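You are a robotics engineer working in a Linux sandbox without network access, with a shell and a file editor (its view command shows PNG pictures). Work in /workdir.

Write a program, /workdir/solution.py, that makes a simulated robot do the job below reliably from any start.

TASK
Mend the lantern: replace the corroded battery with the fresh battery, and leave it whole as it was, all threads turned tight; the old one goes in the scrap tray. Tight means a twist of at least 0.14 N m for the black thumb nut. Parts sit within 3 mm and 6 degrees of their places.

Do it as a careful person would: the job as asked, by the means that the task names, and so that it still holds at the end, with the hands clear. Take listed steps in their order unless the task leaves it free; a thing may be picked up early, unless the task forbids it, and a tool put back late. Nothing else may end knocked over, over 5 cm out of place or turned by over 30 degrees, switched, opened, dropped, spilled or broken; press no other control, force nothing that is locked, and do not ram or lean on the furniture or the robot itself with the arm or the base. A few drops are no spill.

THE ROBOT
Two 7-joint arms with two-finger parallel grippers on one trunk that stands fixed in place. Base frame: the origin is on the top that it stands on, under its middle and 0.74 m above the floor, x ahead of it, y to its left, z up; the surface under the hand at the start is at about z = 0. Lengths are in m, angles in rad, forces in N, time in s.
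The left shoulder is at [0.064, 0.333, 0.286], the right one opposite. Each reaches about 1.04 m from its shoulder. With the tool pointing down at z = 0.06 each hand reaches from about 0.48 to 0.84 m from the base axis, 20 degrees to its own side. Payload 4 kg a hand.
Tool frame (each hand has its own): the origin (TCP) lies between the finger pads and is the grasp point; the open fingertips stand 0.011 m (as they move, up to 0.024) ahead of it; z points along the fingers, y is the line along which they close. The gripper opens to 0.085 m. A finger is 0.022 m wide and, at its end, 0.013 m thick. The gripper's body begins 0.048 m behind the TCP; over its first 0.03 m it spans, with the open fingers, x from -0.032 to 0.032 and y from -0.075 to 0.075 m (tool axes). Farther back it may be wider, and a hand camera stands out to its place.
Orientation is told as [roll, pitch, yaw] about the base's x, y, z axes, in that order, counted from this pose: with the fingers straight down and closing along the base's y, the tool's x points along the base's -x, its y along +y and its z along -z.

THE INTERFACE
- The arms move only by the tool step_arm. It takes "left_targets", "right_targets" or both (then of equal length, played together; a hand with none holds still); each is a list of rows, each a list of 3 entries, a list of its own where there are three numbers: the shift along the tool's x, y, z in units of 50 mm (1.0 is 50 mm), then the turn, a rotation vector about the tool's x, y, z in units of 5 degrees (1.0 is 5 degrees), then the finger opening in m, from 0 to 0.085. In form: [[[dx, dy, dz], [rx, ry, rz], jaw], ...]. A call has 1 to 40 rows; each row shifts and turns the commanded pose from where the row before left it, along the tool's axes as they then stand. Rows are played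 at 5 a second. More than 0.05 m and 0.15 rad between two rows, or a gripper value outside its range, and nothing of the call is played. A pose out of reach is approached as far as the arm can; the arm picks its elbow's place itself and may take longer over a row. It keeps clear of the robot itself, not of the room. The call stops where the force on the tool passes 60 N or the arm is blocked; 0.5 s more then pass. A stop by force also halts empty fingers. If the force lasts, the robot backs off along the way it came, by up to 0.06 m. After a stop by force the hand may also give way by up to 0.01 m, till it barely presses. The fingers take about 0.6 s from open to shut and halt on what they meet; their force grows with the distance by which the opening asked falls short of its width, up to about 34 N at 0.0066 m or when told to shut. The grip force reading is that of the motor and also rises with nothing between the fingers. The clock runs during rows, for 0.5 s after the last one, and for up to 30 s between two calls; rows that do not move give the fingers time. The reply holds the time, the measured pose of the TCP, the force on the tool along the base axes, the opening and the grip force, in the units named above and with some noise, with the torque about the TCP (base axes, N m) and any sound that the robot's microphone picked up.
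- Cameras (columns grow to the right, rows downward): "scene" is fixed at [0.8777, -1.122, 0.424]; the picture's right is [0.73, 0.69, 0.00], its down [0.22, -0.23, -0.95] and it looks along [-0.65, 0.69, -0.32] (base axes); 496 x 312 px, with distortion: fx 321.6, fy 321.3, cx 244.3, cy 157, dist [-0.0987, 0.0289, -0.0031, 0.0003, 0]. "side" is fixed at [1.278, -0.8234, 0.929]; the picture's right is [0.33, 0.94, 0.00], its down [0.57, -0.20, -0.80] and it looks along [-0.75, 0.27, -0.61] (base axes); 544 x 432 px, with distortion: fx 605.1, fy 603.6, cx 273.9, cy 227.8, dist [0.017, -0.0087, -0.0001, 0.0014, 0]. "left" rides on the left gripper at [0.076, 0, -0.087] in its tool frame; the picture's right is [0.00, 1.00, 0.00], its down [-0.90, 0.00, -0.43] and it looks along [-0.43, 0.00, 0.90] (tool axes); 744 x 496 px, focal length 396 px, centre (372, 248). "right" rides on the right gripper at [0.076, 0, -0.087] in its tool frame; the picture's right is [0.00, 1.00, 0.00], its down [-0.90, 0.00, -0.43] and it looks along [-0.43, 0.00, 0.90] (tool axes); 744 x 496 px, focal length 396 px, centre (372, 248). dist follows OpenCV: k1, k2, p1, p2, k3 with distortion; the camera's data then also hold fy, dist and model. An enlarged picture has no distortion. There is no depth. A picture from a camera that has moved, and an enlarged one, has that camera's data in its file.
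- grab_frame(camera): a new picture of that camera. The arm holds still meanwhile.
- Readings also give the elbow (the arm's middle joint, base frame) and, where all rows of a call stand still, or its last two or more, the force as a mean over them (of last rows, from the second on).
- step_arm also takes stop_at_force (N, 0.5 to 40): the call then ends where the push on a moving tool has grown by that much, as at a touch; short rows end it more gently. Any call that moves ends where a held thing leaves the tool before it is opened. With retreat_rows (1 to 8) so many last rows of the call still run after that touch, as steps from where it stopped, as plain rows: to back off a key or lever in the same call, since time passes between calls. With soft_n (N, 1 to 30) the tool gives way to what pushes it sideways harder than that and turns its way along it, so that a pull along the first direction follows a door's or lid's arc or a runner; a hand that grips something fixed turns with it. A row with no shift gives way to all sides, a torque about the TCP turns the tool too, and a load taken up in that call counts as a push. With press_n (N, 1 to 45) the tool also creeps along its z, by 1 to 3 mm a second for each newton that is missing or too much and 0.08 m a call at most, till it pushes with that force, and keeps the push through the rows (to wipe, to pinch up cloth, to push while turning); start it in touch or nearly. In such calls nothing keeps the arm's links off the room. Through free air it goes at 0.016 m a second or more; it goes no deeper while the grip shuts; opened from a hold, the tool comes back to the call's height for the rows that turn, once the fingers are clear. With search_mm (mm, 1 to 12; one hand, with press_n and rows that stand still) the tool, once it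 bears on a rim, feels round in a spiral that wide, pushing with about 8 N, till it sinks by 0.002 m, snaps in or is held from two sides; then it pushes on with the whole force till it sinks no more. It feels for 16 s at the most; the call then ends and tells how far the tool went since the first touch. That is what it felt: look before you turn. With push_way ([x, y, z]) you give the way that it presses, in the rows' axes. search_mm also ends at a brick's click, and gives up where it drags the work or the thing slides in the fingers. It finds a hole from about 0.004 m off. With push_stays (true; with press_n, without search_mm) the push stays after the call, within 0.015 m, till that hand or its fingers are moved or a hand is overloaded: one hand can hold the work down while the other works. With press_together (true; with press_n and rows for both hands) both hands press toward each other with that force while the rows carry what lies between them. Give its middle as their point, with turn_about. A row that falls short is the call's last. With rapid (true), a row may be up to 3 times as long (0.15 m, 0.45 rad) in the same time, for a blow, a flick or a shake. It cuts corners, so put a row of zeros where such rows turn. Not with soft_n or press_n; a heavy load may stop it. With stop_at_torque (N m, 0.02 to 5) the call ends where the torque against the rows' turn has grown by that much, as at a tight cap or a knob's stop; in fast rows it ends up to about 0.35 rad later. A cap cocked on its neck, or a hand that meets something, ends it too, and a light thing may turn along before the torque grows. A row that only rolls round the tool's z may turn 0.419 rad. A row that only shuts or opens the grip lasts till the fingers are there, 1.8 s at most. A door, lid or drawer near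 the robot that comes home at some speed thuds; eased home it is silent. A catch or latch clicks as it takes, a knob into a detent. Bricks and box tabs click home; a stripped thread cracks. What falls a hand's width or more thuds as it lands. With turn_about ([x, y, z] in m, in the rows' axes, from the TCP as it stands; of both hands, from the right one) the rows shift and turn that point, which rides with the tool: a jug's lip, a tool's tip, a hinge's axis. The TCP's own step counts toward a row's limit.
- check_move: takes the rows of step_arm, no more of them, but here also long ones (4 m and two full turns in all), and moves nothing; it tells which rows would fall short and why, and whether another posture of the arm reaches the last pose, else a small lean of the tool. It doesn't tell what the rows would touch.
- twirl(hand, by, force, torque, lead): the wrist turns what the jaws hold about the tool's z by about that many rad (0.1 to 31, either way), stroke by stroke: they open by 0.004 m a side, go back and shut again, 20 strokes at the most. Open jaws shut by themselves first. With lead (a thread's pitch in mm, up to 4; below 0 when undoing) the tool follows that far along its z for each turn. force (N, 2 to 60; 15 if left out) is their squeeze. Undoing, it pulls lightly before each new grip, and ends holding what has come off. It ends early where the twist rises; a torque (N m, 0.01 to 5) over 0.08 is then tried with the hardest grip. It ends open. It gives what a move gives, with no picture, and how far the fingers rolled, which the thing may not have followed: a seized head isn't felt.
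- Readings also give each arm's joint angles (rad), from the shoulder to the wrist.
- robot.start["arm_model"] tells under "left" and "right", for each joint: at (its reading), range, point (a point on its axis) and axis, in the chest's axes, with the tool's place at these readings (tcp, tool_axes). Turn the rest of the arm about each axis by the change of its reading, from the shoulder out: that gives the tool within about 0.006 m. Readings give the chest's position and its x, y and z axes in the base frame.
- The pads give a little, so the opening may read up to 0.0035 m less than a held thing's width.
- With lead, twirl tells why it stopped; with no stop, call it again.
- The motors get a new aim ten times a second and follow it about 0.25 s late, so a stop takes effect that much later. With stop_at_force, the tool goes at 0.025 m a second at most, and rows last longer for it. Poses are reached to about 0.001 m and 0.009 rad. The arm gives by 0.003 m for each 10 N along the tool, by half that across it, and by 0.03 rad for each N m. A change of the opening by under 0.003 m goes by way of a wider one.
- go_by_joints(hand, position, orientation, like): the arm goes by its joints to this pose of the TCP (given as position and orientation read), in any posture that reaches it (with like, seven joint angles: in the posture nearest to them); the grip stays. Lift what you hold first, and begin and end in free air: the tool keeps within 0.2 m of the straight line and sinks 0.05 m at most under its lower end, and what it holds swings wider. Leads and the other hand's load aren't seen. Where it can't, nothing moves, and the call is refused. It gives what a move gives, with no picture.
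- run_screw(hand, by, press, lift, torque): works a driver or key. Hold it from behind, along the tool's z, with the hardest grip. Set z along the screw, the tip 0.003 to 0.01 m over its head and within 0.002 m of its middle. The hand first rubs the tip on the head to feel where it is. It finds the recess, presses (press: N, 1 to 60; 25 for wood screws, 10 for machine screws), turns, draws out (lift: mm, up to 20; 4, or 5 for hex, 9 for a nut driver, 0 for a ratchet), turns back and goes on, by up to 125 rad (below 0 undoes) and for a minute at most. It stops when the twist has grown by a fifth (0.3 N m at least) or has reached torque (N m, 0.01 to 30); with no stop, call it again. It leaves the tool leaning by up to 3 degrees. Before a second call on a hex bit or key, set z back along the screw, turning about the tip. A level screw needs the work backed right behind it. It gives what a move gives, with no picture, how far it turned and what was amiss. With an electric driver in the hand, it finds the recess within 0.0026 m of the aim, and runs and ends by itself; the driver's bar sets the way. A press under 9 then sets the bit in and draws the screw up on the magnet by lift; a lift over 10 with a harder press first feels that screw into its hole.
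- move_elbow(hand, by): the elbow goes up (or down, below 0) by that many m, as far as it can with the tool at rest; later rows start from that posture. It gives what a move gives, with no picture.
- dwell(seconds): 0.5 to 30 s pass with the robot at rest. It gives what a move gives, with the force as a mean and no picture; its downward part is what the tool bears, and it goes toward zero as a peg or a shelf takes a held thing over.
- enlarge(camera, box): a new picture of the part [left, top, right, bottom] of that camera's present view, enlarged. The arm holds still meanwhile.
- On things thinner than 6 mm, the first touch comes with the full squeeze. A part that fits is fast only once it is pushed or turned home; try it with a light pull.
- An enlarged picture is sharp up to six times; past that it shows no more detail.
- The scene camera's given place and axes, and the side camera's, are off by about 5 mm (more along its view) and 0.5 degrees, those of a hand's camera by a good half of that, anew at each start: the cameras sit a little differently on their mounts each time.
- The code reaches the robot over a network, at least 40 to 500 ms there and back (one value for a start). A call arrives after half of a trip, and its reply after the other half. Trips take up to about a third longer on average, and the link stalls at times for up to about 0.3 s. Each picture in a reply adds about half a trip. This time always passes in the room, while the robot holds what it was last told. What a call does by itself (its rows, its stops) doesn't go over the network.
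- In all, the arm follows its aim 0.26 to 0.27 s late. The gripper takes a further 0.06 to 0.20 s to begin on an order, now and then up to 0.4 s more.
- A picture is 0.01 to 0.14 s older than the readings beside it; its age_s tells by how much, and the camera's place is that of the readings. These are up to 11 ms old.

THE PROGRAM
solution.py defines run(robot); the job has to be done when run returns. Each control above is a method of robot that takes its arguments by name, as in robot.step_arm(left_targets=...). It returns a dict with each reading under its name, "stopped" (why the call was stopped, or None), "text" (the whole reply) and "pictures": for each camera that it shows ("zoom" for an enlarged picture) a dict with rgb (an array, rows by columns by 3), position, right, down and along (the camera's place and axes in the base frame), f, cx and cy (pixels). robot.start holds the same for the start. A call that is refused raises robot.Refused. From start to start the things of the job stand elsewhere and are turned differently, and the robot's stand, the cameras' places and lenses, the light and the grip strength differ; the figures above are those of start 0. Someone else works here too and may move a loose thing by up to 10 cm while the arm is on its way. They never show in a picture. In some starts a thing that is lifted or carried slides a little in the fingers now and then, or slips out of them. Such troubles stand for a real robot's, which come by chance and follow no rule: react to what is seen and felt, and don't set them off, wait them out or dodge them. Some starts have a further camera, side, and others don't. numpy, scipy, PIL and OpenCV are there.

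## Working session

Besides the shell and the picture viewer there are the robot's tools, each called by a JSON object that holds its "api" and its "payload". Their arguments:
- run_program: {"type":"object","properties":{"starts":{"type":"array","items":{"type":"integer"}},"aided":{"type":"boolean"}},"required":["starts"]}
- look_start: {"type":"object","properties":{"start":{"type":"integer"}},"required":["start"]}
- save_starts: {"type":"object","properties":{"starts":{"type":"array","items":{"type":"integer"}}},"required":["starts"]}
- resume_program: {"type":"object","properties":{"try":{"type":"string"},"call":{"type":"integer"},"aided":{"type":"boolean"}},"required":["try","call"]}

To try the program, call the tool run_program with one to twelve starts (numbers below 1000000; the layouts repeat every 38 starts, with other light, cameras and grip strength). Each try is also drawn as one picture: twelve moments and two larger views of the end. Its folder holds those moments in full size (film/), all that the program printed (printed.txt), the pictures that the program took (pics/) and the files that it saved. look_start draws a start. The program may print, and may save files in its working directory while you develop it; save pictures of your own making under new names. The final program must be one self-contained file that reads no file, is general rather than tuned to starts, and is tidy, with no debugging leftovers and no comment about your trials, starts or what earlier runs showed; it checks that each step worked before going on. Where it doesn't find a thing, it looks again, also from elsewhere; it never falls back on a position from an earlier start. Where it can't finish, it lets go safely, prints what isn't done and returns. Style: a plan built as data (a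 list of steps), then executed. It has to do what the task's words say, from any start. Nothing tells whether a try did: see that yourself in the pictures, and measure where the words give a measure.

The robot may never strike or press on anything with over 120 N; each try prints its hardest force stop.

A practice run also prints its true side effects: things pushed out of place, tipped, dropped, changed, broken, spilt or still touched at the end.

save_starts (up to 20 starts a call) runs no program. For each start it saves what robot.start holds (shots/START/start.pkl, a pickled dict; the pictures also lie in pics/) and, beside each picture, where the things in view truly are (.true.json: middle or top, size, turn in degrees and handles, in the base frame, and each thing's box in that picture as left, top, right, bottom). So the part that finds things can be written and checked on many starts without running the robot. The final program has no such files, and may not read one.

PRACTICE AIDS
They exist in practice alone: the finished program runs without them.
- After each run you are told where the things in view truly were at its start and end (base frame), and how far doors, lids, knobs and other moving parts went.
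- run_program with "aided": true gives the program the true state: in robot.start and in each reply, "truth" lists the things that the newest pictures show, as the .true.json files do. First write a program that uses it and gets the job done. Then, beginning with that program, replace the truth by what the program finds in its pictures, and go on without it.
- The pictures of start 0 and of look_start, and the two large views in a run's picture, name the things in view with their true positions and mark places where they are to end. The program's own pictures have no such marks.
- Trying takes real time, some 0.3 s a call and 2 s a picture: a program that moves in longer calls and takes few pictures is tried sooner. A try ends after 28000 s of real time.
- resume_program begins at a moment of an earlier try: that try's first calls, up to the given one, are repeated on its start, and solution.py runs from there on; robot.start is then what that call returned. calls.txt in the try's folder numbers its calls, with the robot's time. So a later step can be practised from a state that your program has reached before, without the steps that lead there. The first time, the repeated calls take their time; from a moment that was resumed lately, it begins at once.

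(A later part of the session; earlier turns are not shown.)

```bash
cd /workdir && cat src/c_vision.py
```

```text
# ---------------------------------------------------------------- finding things in pictures

FLAT = np.array([0.03, 0.03, 1e-5, 1e-5, 1e-5, 0.5])
MOUNT_PLAY = np.array([0.003, 0.003, 0.004, 0.006, 0.006, 0.006])


def tone(rgb, colour):
    """A value that is higher on a thing of that colour than beside it, by about 1 at a clear edge."""
    r, g, b = np.moveaxis(np.log(rgb + np.float32(10)), -1, 0)
    if colour == "red":
        return ramp(r - g, 0.4, 0.8)
    if colour == "blue":
        return ramp(b - r, 0.25, 0.6)
    if colour == "green":
        return ramp(g - r, 0.2, 0.5)
    if colour == "yellow":
        return ramp(g - b, 0.45, 0.9) * ramp(r - g, 0.75, 0.55) * ramp(r - g, -0.1, 0.05)
    if colour == "dark":
        return 2 * np.maximum(4.9 - np.maximum(np.maximum(r, g), b), 0) * ramp(np.abs(r - b), 0.7, 0.25)
    return np.minimum(np.minimum(r, g), b) * {"light": 5, "any": 4, "glint": 12, "shade": -12}[colour]


def contrast(inside, outside, colour):
    step = np.nan_to_num(inside - outside)
    return np.clip(np.abs(step) if colour == "any" else step, -0.5, 1)


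class View:
    """One picture, with the hand that took it blanked out."""

    def __init__(self, picture, mount=np.eye(4), fingers=(), arms=()):
        self.rgb, self.mount, self.arms = picture["rgb"], mount, list(arms)
        self.given = np.eye(4)
        self.given[:3] = np.column_stack([picture[key] for key in ("right", "down", "along", "position")])
        self.focal = picture["f"], picture.get("fy", picture["f"])
        self.centre = picture["cx"], picture["cy"]
        self.distortion = picture.get("dist")
        blank = np.zeros(self.rgb.shape[:2], np.uint8)
        for block in fingers:
            pixels = self.project(block.grid(0.01))
            pixels = pixels[pixels[:, 0] > -1e4].astype(np.int32)
            if len(pixels) > 2:
                cv2.fillConvexPoly(blank, cv2.convexHull(pixels), 1)
        self.blank = cv2.dilate(blank, np.ones((13, 13), np.uint8)) > 0

    @property
    def pose(self):
        return self.given @ self.mount

    @property
    def eye(self):
        return self.pose[:3, 3]

    def project(self, points):
        local = carry(inverse(self.pose), points)
        depth = np.maximum(local[..., 2], 1e-3)
        x, y, valid = local[..., 0] / depth, local[..., 1] / depth, depth > 0.02
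        if self.distortion is not None:
            k1, k2, p1, p2, k3 = self.distortion
            r2 = x * x + y * y
            k = 1 + r2 * (k1 + r2 * (k2 + r2 * k3))
            x, y = x * k + 2 * p1 * x * y + p2 * (r2 + 2 * x * x), y * k + p1 * (r2 + 2 * y * y) + 2 * p2 * x * y
            valid &= r2 < 1.6
        pixels = np.stack([x * self.focal[0] + self.centre[0] - 0.5, y * self.focal[1] + self.centre[1] - 0.5], -1)
        return np.where(valid[..., None], pixels, -1e4)

    def read(self, image, pixels):
        """The image's values at these pixels; not a number outside it or on the hand."""
        column, row = np.moveaxis(np.rint(pixels).astype(np.int32), -1, 0)
        inside = (column >= 0) & (column < image.shape[1]) & (row >= 0) & (row < image.shape[0])
        column, row = column * inside, row * inside
        return np.where(inside & ~self.blank[row, column], image[row, column], np.nan)

    def shows(self, points, blocks=()):
        """Which of these points are in the picture with nothing in front of them."""
        towards = self.eye - points
        lifted = points + 0.003 * towards / np.linalg.norm(towards, axis=1)[:, None]
        return ((self.read(self.blank, self.project(points)) == 0)
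                & ~hidden(list(blocks) + self.arms, self.eye, lifted, 0.0005))


def outline(block, eye, count):
    """The block's outline as seen from an eye (or from many): points and outward directions in the block's axes."""
    points, outward = block.ring(count)
    top, foot = points + block.half[2] * UP, points - block.half[2] * UP - block.taper * outward
    facing = ((eye[..., None, :] - top) * (2 * block.half[2] * outward - block.taper * UP)).sum(-1) > 0
    return np.where(facing[..., None], foot, top), outward


def edges(view, block, cover, reach):
    """Where the picture has edges near the block's outline.

    Gives points of the outline, how far off the edge is (pixels; not a number if there is none) and how many pixels
    it comes nearer for each metre that the point moves.
    """
    size = block.half[:2].sum() * view.focal[0] / np.linalg.norm(view.eye - block.pose[:3, 3])
    points, outward = outline(block, block.local(view.eye), int(np.clip(size / 2, 12, 72)))
    points, outward = carry(block.pose, points), outward @ block.pose[:3, :3].T
    shown = view.shows(points, [other for other in cover if block.distance(other.pose[:3, 3]) > 0])
    points, outward = points[shown], outward[shown]
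    if not len(points):
        return points, np.zeros(0), points
    pixels = view.project(points)
    slope = np.stack([view.project(points + 1e-5 * axis) - pixels for axis in np.eye(3)], -1) / 1e-5
    along = np.einsum("nij,nj->ni", slope, np.cross(outward, block.pose[:3, 2]))
    normal = np.c_[-along[:, 1], along[:, 0]] / np.linalg.norm(along, axis=1)[:, None]
    normal *= np.sign(np.einsum("ni,nij,nj->n", normal, slope, outward))[:, None]
    steps = np.arange(-reach - 3, reach + 4)
    line = (pixels[:, None] + steps[:, None] * normal[:, None]).astype(np.float32)
    beside = (along / np.linalg.norm(along, axis=1)[:, None])[:, None].astype(np.float32)
    rgb = np.mean([cv2.remap(view.rgb, line + side * beside, None, cv2.INTER_LINEAR, borderMode=cv2.BORDER_REPLICATE)
                   for side in (-1, 0, 1)], 0)
    value = tone(rgb, block.colour) + view.read(view.blank, line)
    inside, outside = value[:, 1:-5] + value[:, 2:-4], value[:, 4:-2] + value[:, 5:-1]
    strength = contrast(inside / 2, outside / 2, block.colour)
    sharpness = np.linalg.norm(rgb[:, 2:-4] - rgb[:, 4:-2], axis=2)
    merit = (strength + 0.2 * sharpness / (sharpness.max(1)[:, None] + 1)) * (1 - 0.4 * np.abs(steps[3:-3]) / reach)
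    best, each = merit.argmax(1), np.arange(len(points))
    window = rgb[each[:, None], best[:, None] + np.arange(7)]
    within, without = window[:, :2].mean(1), window[:, 5:].mean(1)
    share = np.einsum("nkc,nc->nk", window[:, 1:6] - without[:, None], within - without)
    share = np.clip(share / (((within - without) ** 2).sum(1)[:, None] + 1), 0, 1)
    off = np.where(strength[each, best] > 0.3, steps[best + 3] - 2.5 + share.sum(1), np.nan)
    return points, off, np.einsum("ni,nij->nj", normal, slope)


def leverage(pose, points, pull):
    """How the pixel offsets answer to a small shift and turn of a frame that carries the points."""
    local = pull @ pose[:3, :3]
    return np.c_[local, np.cross(carry(inverse(pose), points), local)]


class Match:
    """A model fitted to the edges in some views, starting from a guess that is off by about `play`.

    With calibrate, the mount of the camera that took the views is fitted as well.
    """

    def __init__(self, blocks, guess, views, cover, play=FLAT, reaches=(14, 8, 4, 3), calibrate=False):
        self.pose = guess
        for reach in reaches:
            placed = [block.placed(self.pose) for block in blocks]
            rows, offs = [np.zeros((0, 12))], [np.zeros(0)]
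            for view, block in itertools.product(views, placed):
                if block.colour:
                    points, off, pull = edges(view, block, placed + cover, reach)
                    rows.append(np.c_[leverage(self.pose, points, pull), -leverage(view.pose, points, pull) * calibrate])
                    offs.append(off)
            rows, offs = np.vstack(rows), np.concatenate(offs)
            self.shown = len(offs)
            rows, offs = rows[np.isfinite(offs)], offs[np.isfinite(offs)]
            stiffness = 1 / np.r_[play, MOUNT_PLAY] ** 2
            drift = np.r_[untwist(inverse(guess) @ self.pose), untwist(views[0].mount) * calibrate]
            change = np.zeros(12)
            for width in np.array([1, 0.5, 0.3, 0.2]) * reach:
                weights = 1 / (1 + ((offs - rows @ change) / width) ** 2) ** 2
                firmness = rows.T * weights @ rows + np.diag(stiffness)
                change = np.linalg.solve(firmness, rows.T @ (weights * offs) - stiffness * drift)
            self.pose = self.pose @ twist(change[:6])
            if calibrate:
                for view in views:
                    view.mount = view.mount @ twist(change[6:])
        self.hits = int((np.abs(offs - rows @ change) < 1.5).sum())
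        self.share = self.hits / max(self.shown, 1)
        self.doubt = np.sqrt(np.diag(np.linalg.inv(firmness)))[:6]

    @property
    def good(self):
        return self.share > 0.5 and self.hits >= 10 and self.doubt[:2].max() < 0.002


def candidates(blocks, views, places, grain, count=5):
    """The poses, upright at some of these places, in which the model's main outline matches the views best."""
    block = max(blocks, key=lambda b: (bool(b.colour), round(b.half[0] * b.half[1], 5), b.pose[2, 3]))
    span = 2 * PI if block.pose[:2, 3].any() else PI
    turns = 1 if block.corner >= block.half[:2].max() else int(span * np.hypot(*block.half[:2]) / grain) + 1
    images = [cv2.blur(tone(view.rgb, block.colour), (3, 3)) for view in views]

    def score(yaw, spots, points):
        turned, total = block.placed(frame(yaw=yaw)), np.zeros(len(spots))
        for view, image in zip(views, images):
            edge, outward = outline(turned, turned.local(view.eye - spots), points)
            inside, outside = (view.read(image, view.project(carry(turned.pose, edge + side * grain * outward)
                                                             + spots[:, None])) for side in (-0.8, 0.8))
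            total += contrast(inside, outside, block.colour).mean(1)
        return total

    found = []
    for yaw in np.arange(turns) * span / turns:
        spots = places[np.argsort(-score(yaw, places, 10))[:max(60, len(places) // 30)]]
        found += zip(-score(yaw, spots, 48), spots.tolist(), [yaw] * len(spots))
    poses = []
    for _, spot, yaw in sorted(found)[:1500]:
        if len(poses) < count and all(np.linalg.norm(pose[:3, 3] - spot) > 2.5 * grain
                                      or abs(np.sin(heading(pose) - yaw)) > 0.4 for pose in poses):
            poses.append(frame(spot, yaw))
    return poses


def lattice(middle, reach, spacing):
    line = np.arange(-reach, reach + 1e-6, spacing)
    return np.array([(x, y, 0) for x in line for y in line]) + middle
```

```bash
cd /workdir && cat src/d_body.py src/e_scene.py
```

```text
# ---------------------------------------------------------------- the robot's own body

DOWN = np.diag([-1.0, 1.0, -1.0, 1.0])
WRIST = 0.31
OPEN = 0.085
POST = [disc(0.09, 0, 0.09), box(0.19, 0.07, 0.07, 0.125, x=-0.018), rod((0, 0, 0.1), (-0.15, 0, 0.7), 0.022),
        box(0.25, 0.3, 0.62, 0.9, x=-0.15)]


def finger_tip(jaw):
    """How far the finger tips stand ahead of the tool's origin."""
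    return np.sqrt(0.0575 ** 2 - (jaw / 2 - 0.0055) ** 2) - 0.033


def fingers(jaw):
    tip = finger_tip(jaw)
    return [part for side in (-1, 1) for part in (
        box(0.022, 0.013, tip - 0.04, tip, y=side * (jaw / 2 + 0.0065)),
        box(0.027, 0.022, tip - 0.05, tip - 0.026, y=side * (jaw / 2 + 0.011)),
        box(0.038, 0.036, tip - 0.07, tip - 0.042, y=side * (jaw / 2 + 0.018)),
        box(0.038, 0.075, -0.095, -0.05, y=side * 0.0375))]


@lru_cache(None)
def hand_balls(jaw):
    body = [box(0.064, 0.064, -0.17, -0.075), box(0.025, 0.03, -0.12, -0.08, x=-0.043),
            box(0.06, 0.026, -0.12, -0.083, x=0.068), box(0.045, 0.096, -0.165, -0.135, x=0.058)]
    points = np.vstack([block.grid(0.02) for block in fingers(jaw) + body])
    return np.c_[points, np.zeros(len(points))]


def moved_balls(pose, balls):
    return np.c_[carry(pose, balls[:, :3]), balls[:, 3]]


class Chain:
    """The joints of one arm, from robot.start["arm_model"]."""

    def __init__(self, model, chest):
        self.rest, self.range = np.array(model["at"]), np.array(model["range"])
        self.points = carry(chest, model["point"])
        self.axes = np.array(model["axis"]) @ chest[:3, :3].T
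        self.axes /= np.linalg.norm(self.axes, axis=1)[:, None]
        self.tool = frame(carry(chest, model["tcp"]))
        self.tool[:3, :3] = chest[:3, :3] @ np.array(model["tool_axes"]).T
        self.shoulder = np.r_[self.points[0, :2], self.points[1, 2]]
        self.sense = np.sign(self.axes[0, 2])

    def forward(self, joints):
        """The tool's pose, and a point and the direction of each joint's axis."""
        pose, points, axes = np.eye(4), [], []
        for point, axis, angle in zip(self.points, self.axes, joints - self.rest):
            points.append(pose[:3, :3] @ point + pose[:3, 3])
            axes.append(pose[:3, :3] @ axis)
            turn = twist(np.r_[point, axis * angle])
            turn[:3, 3] -= turn[:3, :3] @ point
            pose = pose @ turn
        return pose @ self.tool, np.array(points), np.array(axes)

    def span(self, pose):
        """The distance from shoulder to wrist."""
        return np.linalg.norm(pose[:3, 3] - WRIST * pose[:3, 2] - self.shoulder)

    def bearing(self, point):
        return np.arctan2(point[1] - self.shoulder[1], point[0] - self.shoulder[0])

    def radius(self, point):
        return np.hypot(*(point - self.shoulder)[:2])

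    def upright(self, point, roll=0.0):
        """The tool pointing down at a point, rolled by so much from the middle of its wrist's range."""
        return frame(point, self.bearing(point) + PI + roll) @ DOWN

    def around(self, bearing, radius, height):
        return np.r_[self.shoulder[:2] + radius * np.array([np.cos(bearing), np.sin(bearing)]), height]

    def solve(self, pose):
        """Joint angles, with the elbow straight up, that put the tool there; None if there are none."""
        if not 0.252 < self.span(pose) < 0.705:
            return None
        bearing = self.bearing(pose[:3, 3] - WRIST * pose[:3, 2])
        roll = wrap(heading(pose) - bearing)
        joints = np.array([self.sense * bearing, 0.2, 0, 1.7, 0, 1.24, self.sense * roll])
        for _ in range(25):
            tool, points, axes = self.forward(joints)
            error = np.r_[pose[:3, 3] - tool[:3, 3], cv2.Rodrigues(pose[:3, :3] @ tool[:3, :3].T)[0].ravel()]
            if np.abs(error).max() < 5e-4:
                joints = wrap(joints)
                usable = ((joints > self.range[:, 0]) & (joints < self.range[:, 1])).all() and abs(joints[6]) < 2.6
                return joints if usable else None
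            slope = np.vstack([np.cross(axes, tool[:3, 3] - points).T, axes.T]) * [1, 1, 0, 1, 1, 1, 1]
            change = slope.T @ np.linalg.solve(slope @ slope.T + 1e-5 * np.eye(6), error)
            joints = joints + change * min(1, 0.5 / np.abs(change).max())
        return None

    def links(self, joints):
        """The tool's pose, and the moving links as a line through shoulder, elbow, wrist and hand."""
        tool, points, _ = self.forward(joints)
        return tool, np.array([self.shoulder, points[3], points[5], carry(tool, (0, 0, -0.17))])

    def column(self):
        return [disc(0.094, 0, 0.2, *self.shoulder[:2]), disc(0.125, 0.2, 0.34, *self.shoulder[:2])]


class Trouble(Exception):
    """Something did not go as planned. The step may be tried again."""


class Arm:
    """Moves one arm and keeps its readings."""

    def __init__(self, robot, side):
        self.robot, self.side = robot, side
        chest = frame(robot.start["chest position"])
        chest[:3, :3] = np.transpose(robot.start["chest axes"])
        self.chain = Chain(robot.start["arm_model"][side], chest)
        self.note(robot.start)
        self.jaw = min(self.width, OPEN)
        self.mount, self.stowed = np.eye(4), False
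        self.lens = inverse(self.pose) @ View(robot.start["pictures"][side]).given

    def note(self, reply):
        roll, pitch, yaw = reply[f"{self.side}_orientation"]
        self.pose = frame(reply[f"{self.side}_position"], yaw, pitch, roll) @ DOWN
        self.joints = np.array(reply[f"{self.side}_joint angles"])
        self.width = reply[f"{self.side}_grip_width"]
        self.force = reply.get(f"{self.side}_mean force", reply[f"{self.side}_contact_force"])
        return bool(reply["stopped"])

    def solids(self):
        tool, line = self.chain.links(self.joints)
        return ([rod(start, end, 0.055) for start, end in zip(line, line[1:])]
                + [rod(line[-1], carry(tool, (0, 0, 0.02)), 0.085)])

    def row(self, shift=(0, 0, 0), turn=(0, 0, 0)):
        return [(np.array(shift) / 0.05).tolist(), (np.degrees(turn) / 5).tolist(), float(self.jaw)]

    def still(self, count=1):
        return [self.row()] * count

    def rise(self, height):
        return [self.row(shift=height * self.pose[2, :3])]

    def roll(self, angle, step=0.4):
        """Rows that turn the hand, anticlockwise as seen from above."""
        count = int(np.ceil(abs(angle) / step))
        return [self.row(turn=(0, 0, -angle / count))] * count

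    def play(self, rows, **options):
        """Plays rows; tells whether the call was stopped early."""
        return self.note(self.robot.step_arm(**{f"{self.side}_targets": rows}, **options))

    def grip(self, jaw):
        self.jaw = jaw
        self.play(self.still(2))

    def line(self, goal, step=0.02, **options):
        way, turn = goal[:3, 3] - self.pose[:3, 3], untwist(inverse(self.pose) @ goal)[3:]
        count = int(min(max(np.linalg.norm(way) / step, np.linalg.norm(turn) / 0.06), 38)) + 1
        rows = [self.row(way @ (self.pose @ twist(np.r_[way, turn * k / count]))[:3, :3], turn / count)
                for k in range(count)]
        return self.play(rows + self.still(), **options)

    def go(self, goal, **options):
        """Goes straight to a pose, and expects to meet nothing."""
        if self.line(goal, **options) or apart(self.pose, goal)[0] > 0.01:
            raise Trouble("the hand was stopped on its way")

    def settle(self, goal, within=0.0005):
        for _ in range(4):
            distance, angle = apart(self.pose, goal)
            if distance < within and angle < 0.008:
                return
            self.go(goal, stop_at_force=6)

    def touch(self, depth, step=0.002, force=3):
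        """Goes down by this much at most; tells whether something was met."""
        return self.line(shifted(self.pose, -depth * UP), step, stop_at_force=force)

    def swing(self, pose, joints):
        orientation = Rotation.from_matrix((pose @ DOWN)[:3, :3]).as_euler("xyz")
        self.stowed = False
        if self.note(self.robot.go_by_joints(hand=self.side, position=pose[:3, 3].tolist(),
                                             orientation=orientation.tolist(), like=joints.tolist())):
            raise Trouble("the arm was stopped on its way")


# ---------------------------------------------------------------- what is where

def grips(height, yaws, y=0.0, leans=(0.0,)):
    """Tool poses in a thing's frame that put the finger pads at this height."""
    return [frame((0, 0, height), yaw) @ frame((y, 0, 0)) @ DOWN @ frame(pitch=-lean) @ frame((0, 0, -0.012))
            for lean in leans for yaw in yaws]


BOTH_WAYS = (0, PI)
ALL_ROUND = np.arange(8) * PI / 4


class Thing:
    """A rigid thing, with its frame under its middle. It rests on its base: the table (None), a thing or an arm.

    In the lantern and the batteries, x points to the contacts. A part has a seat in the lantern, and must be
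    aligned with that from `mouth` above it. `grips` suit the lantern; `spare_grips` are for the open table.
    """

    def __init__(self, name, blocks, grain, width=None, opening=None, grips=(), spare_grips=(), seat=None, mouth=0.0):
        self.name, self.blocks, self.grain = name, blocks, grain
        self.width, self.opening, self.grips, self.spare_grips = width, opening, list(grips), list(spare_grips)
        self.seat, self.mouth = seat and frame(seat), mouth
        self.base = self.place = None

    @property
    def pose(self):
        return self.place if self.base is None else self.base.pose @ self.place

    def rest(self, base, pose):
        self.base, self.place = base, pose if base is None else inverse(base.pose) @ pose


class Scene:
    """The things on the table, and the eyes to keep track of them."""

    def __init__(self, robot):
        self.robot = robot
        self.arms = [Arm(robot, side) for side in ("left", "right")]
        battery = dict(width=0.047, opening=0.058, grips=grips(0.04, BOTH_WAYS, leans=(0.1,)), seat=(0, 0, 0.005),
                       spare_grips=grips(0.031, BOTH_WAYS, leans=(-0.3, 0.4, -0.55, 0.6, -0.75, 0.75)), mouth=0.046)
        nut = dict(width=0.022, opening=0.034, grips=grips(0.015, ALL_ROUND), mouth=0.012)
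        self.things = {thing.name: thing for thing in (
            Thing("lantern", LANTERN, 0.012, 0.013, 0.04, grips(0.171, BOTH_WAYS)),
            Thing("tray", TRAY, 0.012),
            Thing("leaflet", LEAFLET, 0.018),
            Thing("fresh battery", FRESH, 0.009, **battery),
            Thing("corroded battery", CORRODED, 0.007, **battery),
            Thing("bar", BAR, 0.005, 0.016, 0.026, grips(0.0145, (PI / 2, -PI / 2), y=0.028),
                  seat=(-0.031, 0, 0.052), mouth=0.019),
            Thing("deck", DECK, 0.01, 0.024, 0.044, grips(0.05, BOTH_WAYS), seat=(0, 0, 0.068), mouth=0.095),
            Thing("globe", GLOBE, 0.004, 0.058, 0.078, grips(0.051, BOTH_WAYS), seat=(0, 0, 0.072), mouth=0.012),
            Thing("hood", HOOD, 0.012, 0.013, 0.04, grips(0.034, BOTH_WAYS), seat=(0, 0, 0.137), mouth=0.018),
            Thing("first nut", NUT, 0.004, seat=(STUD, 0, 0.152), **nut),
            Thing("second nut", NUT, 0.004, seat=(-STUD, 0, 0.152), **nut))}
        self.lantern, self.tray = self.things["lantern"], self.things["tray"]
        for thing in self.things.values():
            if thing.seat is not None and thing.name != "fresh battery":
                thing.base, thing.place = self.lantern, thing.seat
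        self.table = None
        self.unexplored = [box(4, 4, -0.1, 0.28, opaque=False)]

    def carried(self, base):
        return [thing for thing in self.things.values() if thing.base is base]

    def model(self, thing):
        """The blocks of a thing and of all that rides on it, in its frame."""
        return thing.blocks + [block.placed(rider.place) for rider in self.carried(thing) for block in rider.blocks]

    def balls(self, thing):
        points = np.vstack([block.grid(0.02) for block in self.model(thing) if block.solid])
        return np.c_[points, np.zeros(len(points))]

    def top(self, thing):
        return self.balls(thing)[:, 2].max()

    def solids(self, *but):
        """The blocks of all known things, but these and their riders."""
        return [block.placed(thing.pose) for thing in self.things.values()
                if (thing.base or thing).place is not None and thing not in but and thing.base not in but
                for block in thing.blocks] if True else []

    def frame_solids(self):
        return POST + [block for arm in self.arms for block in arm.chain.column()]

    def on_table(self, points, margin):
        return (np.abs(carry(inverse(self.table), points)[..., :2]) < TABLE[0].half[:2] - margin).all(-1)

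    def view(self, arm, picture=None):
        picture = picture or self.robot.grab_frame(camera=arm.side)["pictures"][arm.side]
        robot = self.frame_solids() + [block for each in self.arms for block in each.solids()[:3 if each is arm else 4]]
        arm.view = View(picture, arm.mount, [block.placed(arm.pose) for block in fingers(arm.width)], robot)
        return arm.view

    def find_table(self, views):
        """Fits the table top, with its y axis toward the green wall."""
        feet = np.array([arm.chain.shoulder * (1, 1, 0) for arm in self.arms])
        guesses = [guess for guess in candidates(TABLE, views, lattice(np.zeros(3), 0.6, 0.03), 0.035, 16)
                   if TABLE[0].placed(guess).distance(feet).max() < 0.001]
        if not guesses:
            raise Trouble("the table's edges are not to be seen")
        pose = max((Match(TABLE, guess, views, [], reaches=(20, 10, 6)) for guess in guesses[:5]),
                   key=lambda match: match.hits).pose
        beyond = np.array([(x, y, 0) for x in np.linspace(-1, 1, 40) for y in (0.4, 0.45, 0.5)])
        self.table = max((pose, pose @ frame(yaw=PI)), key=lambda turned: sum(
            np.nansum(view.read(tone(view.rgb, "green"), view.project(carry(turned, beyond)))) for view in views))

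    def search(self, thing, views, middle, reach):
        """The best match for a thing that stands upright on the table somewhere round that point, or None."""
        model, cover = self.model(thing), self.solids(thing)
        places = lattice(middle * (1, 1, 0), reach, thing.grain)
        matches = [Match(model, guess @ frame(yaw=turn), views, cover)
                   for guess in candidates(model, views, places[self.on_table(places, -0.02)], thing.grain)
                   for turn in BOTH_WAYS]
        standing = [block for other in self.carried(None) if other is not thing and other.place is not None
                    for block in self.solids() if False]
        former = np.eye(4) if thing.place is None else thing.pose
        matches = [match for match in matches if match.good and clearance(
            [block for block in cover if block.opaque] + self.frame_solids(),
            moved_balls(match.pose, self.balls(thing))) > -0.004]
        return max(matches, key=lambda match: match.hits * match.share + 2 * match.pose[:2, 0] @ former[:2, 0],
                   default=None)

    def sight(self, thing, views):
        """Brings a thing's pose up to date; tells whether these views show it."""
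        if thing.base is self.lantern and not self.sight(self.lantern, views):
            return False
        match = Match(self.model(thing), thing.pose, views, self.solids(thing))
        if thing.base is None and not (match.good and match.share > 0.8):
            other = self.search(thing, views, thing.pose[:3, 3], 0.15)
            if other and (not match.good or other.hits * other.share > 1.1 * match.hits * match.share):
                match = other
        if match.good:
            thing.rest(thing.base, match.pose)
        return match.good

    def in_sight(self, thing, view, cover):
        """How many points of a thing's outline the view should show."""
        blocks = [block.placed(thing.pose) for block in self.model(thing)]
        block = main_block(blocks)
        points = carry(block.pose, outline(block, block.local(view.eye), 24)[0])
        return view.shows(points, cover).mean()

    def feel_load(self, arm, view):
        """Brings the pose of the held thing in the hand up to date."""
        thing, = self.carried(arm)
        match = Match(self.model(thing), thing.pose, [view], [], IN_HAND, reaches=(24, 12, 6, 3))
        if match.good:
            thing.rest(arm, match.pose)
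        return match.good
```

```bash
cd /workdir && ls . dev shots/0 shots/0/pics runs && cat dev/vt.py dev/v4.py dev/xlib.py dev/geo.py
```

```text
.:
build.sh
dev
lay.py
mont.py
ov.py
ov.txt
pics
runs
shots
solution.py
src
start0
tile.py

dev:
a1.py
a2.py
a3.py
c1.py
geo.py
h1.py
mount0.npy
o1.py
o2.py
sol.py
tri.py
v1.py
v2.py
v3.py
v4.py
vt.py
x1.py
x10.py
x11.py
x2.py
x3.py
x4.py
x5.py
x6.py
x7.py
x8.py
x9.py
xlib.py

runs:
003_start17
004_start17
005_start0
006_start0
007_start0
007_start38
008_start0
009_start0
010_start0
011_start0
012_start0
013_start0
014_start0
015_start0
016_start0
017_start0
018_start0
019_start0
020_start0

shots/0:
pics
start.pkl

shots/0/pics:
000_left.json
000_left.png
000_left.true.json
000_right.json
000_right.png
000_right.true.json
000_scene.json
000_scene.png
000_scene.true.json
000_side.json
000_side.png
000_side.true.json
import sys; sys.path.insert(0,'/workdir/dev')
from sol import *
import pickle
def snap(run,tag):
    d=pickle.load(open(f'/workdir/runs/{run:03d}_start0/snap_{tag}.pkl','rb')); return d
def toolpose(st,h='right'):
    r,p,y=st[h+'_orientation']; return frame(st[h+'_position'],y,p,r)@DOWN
def mkview(d,mount=np.eye(4)):
    st=d['state']; T=toolpose(st,d['cam'])
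    return View(d['pic'],mount,[b.placed(T) for b in fingers(st[d['cam']+'_grip_width'])])
def tp(d,name,k=0):
    t=[t for t in d['state']['truth'] if name in t['name']][k]
    return frame((*t['centre'][:2],t['foot_top_z'][0]),np.radians(t['yaw']))
def at(blocks,xyz): return [b.placed(frame(xyz)) for b in blocks]
def draw(view,blocks,cover=(),reach=4,scale=1,im=None):
    if im is None:
        im=view.rgb.copy(); im[view.blank]=im[view.blank]//2+np.array([0,40,60],np.uint8)
        im=cv2.resize(im,None,fx=scale,fy=scale,interpolation=cv2.INTER_CUBIC)
    for b in blocks:
        if not b.colour: continue
        p,off,pull=edges(view,b,list(blocks)+list(cover),reach)
        for u,o in zip(view.project(p),off):
            c=(255,0,255) if not np.isfinite(o) else (0,255,0) if abs(o)<1.5 else (255,255,0)
            cv2.circle(im,tuple(np.rint((u+0.5)*scale-0.5).astype(int).tolist()),1 if scale==1 else 2,c,-1)
    return im
def show(ims,cols,w=620,f='/workdir/pics/t.png'):
    ims=[cv2.resize(i,(w,w*2//3),interpolation=cv2.INTER_AREA) for i in ims]
    while len(ims)%cols: ims.append(ims[0]*0)
    cv2.imwrite(f,np.vstack([np.hstack(ims[i:i+cols]) for i in range(0,len(ims),cols)])[...,::-1])
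def fmt(P,ref=None):
    if ref is None: return '(%.4f %.4f %.4f) %.1f'%(*P[:3,3],np.degrees(heading(P)))
    e=untwist(inverse(ref)@P); return 'd(%.1f %.1f %.1f mm, %.1f %.1f %.1f deg)'%(*(e[:3]*1000),*np.degrees(e[3:]))
def sizes(view_list,blocks,cover=()):
    """mean outward offset (mm) per block and per side"""
    for i,b in enumerate(blocks):
        if not b.colour: continue
        R=[]
        for v in view_list:
            p,off,pull=edges(v,b,list(blocks)+list(cover),5)
            l=b.local(p); pl=pull@b.pose[:3,:3]
            for a,o,g in zip(l,off,pl):
                if np.isfinite(o): R.append((*a,o/np.linalg.norm(g[:2])*1000,*(g[:2]/np.linalg.norm(g[:2]))))
        R=np.array(R)
        if not len(R): continue
        out=[]
        for nm,sel in(('+x',R[:,4]>0.95),('-x',R[:,4]<-0.95),('+y',R[:,5]>0.95),('-y',R[:,5]<-0.95),('diag',np.abs(R[:,4:]).max(1)<0.9)):
            for zz,s2 in(('T',R[:,2]>=0),('B',R[:,2]<0)):
                s=sel&s2
                if s.sum()>1: out.append('%s%s %.2f(%d)'%(nm,zz,np.median(R[s,3]),s.sum()))
        print('   block',i,b.colour,' '.join(out))
CLOSED=LANTERN+at(DECK,(0,0,0.068))+at(HOOD,(0,0,0.137))+at(NUT,(STUD,0,0.152))+at(NUT,(-STUD,0,0.152))
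from vt import *
import geo,time
def start_views(s,side=True):
    st=geo.load(s); chest=frame(st['chest position']); chest[:3,:3]=np.array(st['chest axes']).T
    arms=list(POST)
    for h in('left','right'):
        c=Chain(st['arm_model'][h],chest); T,L=c.links(np.array(st[h+'_joint angles']))
        arms+=c.column()+[rod(a,b,0.05) for a,b in zip(L,L[1:])]
    vs=[]
    for n,p in st['pictures'].items():
        if n=='side' and not side: continue
        f=[b.placed(toolpose(st,n)) for b in fingers(0.085)] if n in('left','right') else []
        vs.append(View(p,np.eye(4),f,arms))
    return vs
def ortho(vs,ext=1.25,res=0.01):
    g=np.arange(ext,-ext,-res); X,Y=np.meshgrid(g,g,indexing='ij'); P=np.stack([X,Y,0*X],-1)
    A=np.stack([np.stack([v.read(v.rgb[...,c],v.project(P)) for c in range(3)],-1) for v in vs])
    import warnings; warnings.simplefilter('ignore')
    return np.nan_to_num(np.nanmean(A,0)).astype(np.uint8).copy()
def poly(im,b,col,ext=1.25,res=0.01):
    p=carry(b.pose,b.ring(60)[0]); cv2.polylines(im,[np.rint((ext-p[:,1::-1])/res).astype(np.int32)],True,col,1)
if __name__=='__main__':
    ims=[]; side=int(sys.argv[1])
    for s in range(38):
        vs=start_views(s,side); t=time.time()
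        C=candidates(TABLE,vs,lattice(np.zeros(3),0.6,0.03),0.035,count=12)
        C=[c for c in C if max(TABLE[0].placed(c).distance(np.array([[0.06,0.33,0],[0.06,-0.33,0]])))<1e-3]
        Ms=[Match(TABLE,c,vs,[],reaches=(16,10,6)) for c in C[:4]]
        m=max(Ms,key=lambda m:m.hits); print(s,len(C),[k.hits for k in Ms],fmt(m.pose),round(m.share,2),np.round(m.doubt[:2],4),round(time.time()-t,1))
        im=ortho(vs); poly(im,TABLE[0].placed(C[0]),(255,255,0)); poly(im,TABLE[0].placed(m.pose),(255,0,255)); cv2.putText(im,str(s),(3,15),0,0.5,(255,255,0),1); ims.append(im)
    ims+=[ims[0]*0]*2
    cv2.imwrite('/workdir/pics/t.png',np.vstack([np.hstack(ims[i:i+8]) for i in range(0,40,8)])[...,::-1])
import numpy as np, cv2, time, pickle, json
from scipy.spatial.transform import Rotation as Rot
R0=np.diag([-1.,1,-1])
def Rz(a): return Rot.from_euler('z',a).as_matrix()
def down(yaw): return Rz(yaw)@R0
def rotm(v): return Rot.from_rotvec(v).as_matrix()
class Kin:
    def __init__(s,m,chest):
        s.q0=np.array(m['at']); s.pt=np.array(m['point'])+chest; s.ax=np.array(m['axis']); s.ax/=np.linalg.norm(s.ax,axis=1)[:,None]
        s.tcp=np.array(m['tcp'])+chest; s.R=np.array(m['tool_axes']).T; s.lim=np.array(m['range'])
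    def fk(s,q):
        R=np.eye(3);t=np.zeros(3);P=[];A=[]
        for i in range(7):
            P.append(R@s.pt[i]+t);A.append(R@s.ax[i])
            Ri=rotm(s.ax[i]*(q[i]-s.q0[i])); t=t+R@(s.pt[i]-Ri@s.pt[i]); R=R@Ri
        return R@s.tcp+t,R@s.R,np.array(P),np.array(A)
    def ik(s,p,R,q):
        q=np.array(q,float)
        for it in range(60):
            pp,RR,P,A=s.fk(q)
            e=np.r_[p-pp,Rot.from_matrix(R@RR.T).as_rotvec()]
            if np.abs(e).max()<1e-5: break
            J=np.vstack([np.cross(A,pp-P).T,A.T]); J[:,2]=0
            d=J.T@np.linalg.solve(J@J.T+1e-6*np.eye(6),e); q+=d*min(1,0.4/np.abs(d).max())
        return q
class Rec:
    def __init__(s,r): s._r=r; s.start=r.start; s.Refused=r.Refused
    def __getattr__(s,n):
        def f(**k):
            t0=time.time(); r=getattr(s._r,n)(**k)
            open('log.jsonl','a').write(json.dumps(dict(call=n,args=k,real=time.time()-t0,reply={a:b for a,b in r.items() if a!='pictures'}),default=lambda o:np.asarray(o).tolist())+'\n')
            return r
        return f
def still(jaw,n=1): return [[[0,0,0],[0,0,0],jaw]]*n
def up(d,jaw): return [[[0,0,-d/0.05],[0,0,0],jaw]]
def roll(a,dz,jaw):
    n=int(np.ceil(abs(a)/0.41))
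    return [[[0,0,-dz/n/0.05],[0,0,-np.degrees(a/n)/5],jaw]]*n
class X:
    def __init__(s,robot,model=None):
        s.r=Rec(robot); s.last=dict(robot.start)
        if 'right_position' not in s.last: s.last.update(robot.dwell(seconds=0.5))
        s.jaw={h:min(s.last[h+'_grip_width'],0.085) for h in('left','right')}
        s.cmd={h:s.pose(h) for h in s.jaw}
        m=robot.start.get('arm_model') or pickle.load(open('/workdir/shots/0/start.pkl','rb'))['arm_model']
        s.kin={h:Kin(m[h],np.array(s.last['chest position'])) for h in s.jaw}
    def upd(s,r):
        s.last.update({k:v for k,v in r.items()}); return r
    def pose(s,h):
        return np.array(s.last[h+'_position']),Rot.from_euler('xyz',s.last[h+'_orientation']).as_matrix()@R0
    def q(s,h): return np.array(s.last[h+'_joint angles'])
    def sync(s,h): s.cmd[h]=s.pose(h)
    def rows(s,p,R,p1,R1,jaw,step=0.04,ang=0.14,rv=None):
        if rv is None: rv=Rot.from_matrix(R.T@R1).as_rotvec()
        n=max(1,int(np.ceil(np.linalg.norm(p1-p)/step)),int(np.ceil(np.linalg.norm(rv)/ang)))
        out=[];d=(p1-p)/n;dR=Rot.from_rotvec(rv/n).as_matrix()
        for i in range(n):
            out.append([(R.T@d/0.05).tolist(),(np.degrees(rv/n)/5).tolist(),float(jaw)]);R=R@dR
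        return out
    def play(s,h,rows,tag='',**k):
        for i in range(0,len(rows),40):
            r=s.upd(s.r.step_arm(**{h+'_targets':rows[i:i+40]},**k))
            if r['stopped']: break
        p,R=s.cmd[h]; p=p.copy()
        for d,w,j in rows:
            p+=R@np.array(d)*0.05; R=R@Rot.from_rotvec(np.radians(np.array(w)*5.)).as_matrix()
        s.cmd[h]=(p,R); s.jaw[h]=rows[-1][2]
        if r['stopped'] or 'press_n' in k or 'soft_n' in k or 'out of reach' in r['text']: s.sync(h)
        s.show(h,r,'e',np.round((np.array(r[h+'_position'])-p)*1000,1),tag); return r
    def move(s,h,p1=None,yaw=None,R1=None,jaw=None,step=0.04,rv=None,hold=0,dz=None,z=None,tag='',**k):
        p,R=s.cmd[h]
        if jaw is not None: s.jaw[h]=jaw
        if p1 is None: p1=p.copy()
        p1=np.array(p1,float)
        if dz is not None: p1[2]+=dz
        if z is not None: p1[2]=z
        if R1 is None: R1=R if yaw is None else down(yaw)
        return s.play(h,s.rows(p,R,p1,R1,s.jaw[h],step,rv=rv)+still(s.jaw[h],hold),tag,**k)
    def fine(s,h,p1,R1,tol=0.0005,n=4):
        p1=np.array(p1,float)
        for i in range(n):
            p,R=s.pose(h); e=p1-p; w=Rot.from_matrix(R1@R.T).as_rotvec()
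            if np.linalg.norm(e)<tol and np.linalg.norm(w)<0.006: break
            s.move(h,s.cmd[h][0]+e,R1=rotm(w)@s.cmd[h][1],hold=1,tag='fine from %s'%np.round(e*1000,1))
    def jgo(s,h,p,yaw):
        p=np.array(p,float); sg=1 if h=='right' else -1
        d=p[:2]-[0.06,-0.33*sg]; az=np.arctan2(d[1],d[0])
        q7=(yaw-az)%(2*np.pi)-np.pi
        q=s.kin[h].ik(p,down(yaw),[sg*az,0.2,0,1.7,0,1.24,sg*q7])
        r=s.upd(s.r.go_by_joints(hand=h,position=p.tolist(),orientation=[0,0,float((yaw+np.pi)%(2*np.pi)-np.pi)],like=q.tolist()))
        s.cmd[h]=(p,down(yaw)); s.show(h,r,'e',np.round((np.array(r[h+'_position'])-p)*1000,1),'jgo',np.round(q,2)); return r
    def extra(s,r):
        return [l for l in r['text'].split('\n') if not l.startswith(('time','left_','right_','chest','right joints allow','left joints allow'))]
    def show(s,h,r,*a):
        f=lambda v,n:' '.join('%.*f'%(n,x) for x in v)
        print('t%.0f'%r['time'],'p',f(r[h+'_position'],4),'o',f(r[h+'_orientation'],3),'F',f(r[h+'_contact_force'],1),'T',f(r[h+'_wrist_torque'],2),'w',r[h+'_grip_width'],r[h+'_finger_force'],'q',f(r[h+'_joint angles'],1),*a,*s.extra(r))
    def grip(s,h,jaw): return s.play(h,still(jaw,2),'grip')
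    def snap(s,h,tag='',box=None):
        if box is None: r=s.r.grab_frame(camera=h); p=r['pictures'][h]
        else: r=s.r.enlarge(camera=h,box=box); p=r['pictures']['zoom']
        if 'truth' in r: s.last['truth']=r['truth']
        pickle.dump(dict(tag=tag,cam=h,pic=p,state={k:v for k,v in s.last.items() if k not in('pictures','text')}),open('snap_%s.pkl'%tag,'wb'))
        cv2.imwrite('s_%s.png'%tag,p['rgb'][...,::-1])
        return r
    def vpos(s,target,dist,yaw):
        R=down(yaw); cam=np.array(target)-dist*R@np.array([-0.431,0,0.9025])
        return cam-R@np.array([0.076,0,-0.087])
    def view(s,h,target,dist,yaw): return s.move(h,s.vpos(target,dist,yaw),yaw,hold=1)
    def truth(s,*names):
        for t in s.last.get('truth',[]):
            if not names or any(n in t['name'] for n in names): print('   TRUE',t['name'],t.get('centre',t.get('top')),t['size'],t['yaw'],t.get('tilt'),t.get('foot_top_z'),{k:v for k,v in t.items() if k not in('name','centre','top','size','yaw','tilt','foot_top_z')} or '')
    def thing(s,name): return [t for t in s.last['truth'] if name in t['name']]
    def put(s,h,p,z,jaw,yaw=None,lift=0.05):
        s.move(h,[p[0],p[1],s.cmd[h][0][2]],yaw)
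        s.move(h,z=z+0.008)
        s.move(h,z=z-0.008,stop_at_force=3,step=0.002)
        s.grip(h,jaw); s.move(h,dz=lift)
import numpy as np, cv2, pickle, json, glob
def project(pic,P):
    d=np.asarray(P,float)-pic['position']
    z=d@pic['along']; zz=np.maximum(z,1e-3)
    x=d@pic['right']/zz; y=d@pic['down']/zz
    ok=z>0.02
    if 'dist' in pic:
        k1,k2,p1,p2,k3=pic['dist']; r2=x*x+y*y; ok&=r2<1.6
        k=1+r2*(k1+r2*(k2+r2*k3))
        x,y=x*k+2*p1*x*y+p2*(r2+2*x*x),y*k+p1*(r2+2*y*y)+2*p2*x*y
    u=pic['f']*x+pic['cx']; v=pic.get('fy',pic['f'])*y+pic['cy']
    return np.stack([np.where(ok,u,-1e4),np.where(ok,v,-1e4)],-1)
def load(s): return pickle.load(open(f'/workdir/shots/{s}/start.pkl','rb'))
def truth(s):
    T={}
    for f in sorted(glob.glob(f'/workdir/shots/{s}/pics/*.true.json')):
        for t in json.load(open(f))['things']: T[t['name']]=t
    return T
def ortho(pic,z=0,ext=1.3,res=0.005):
    g=np.arange(ext,-ext,-res); X,Y=np.meshgrid(g,g,indexing='ij')
    uv=project(pic,np.stack([X,Y,np.full_like(X,z)],-1)).astype(np.float32)
    return cv2.remap(pic['rgb'],uv[...,0],uv[...,1],cv2.INTER_LINEAR)
```

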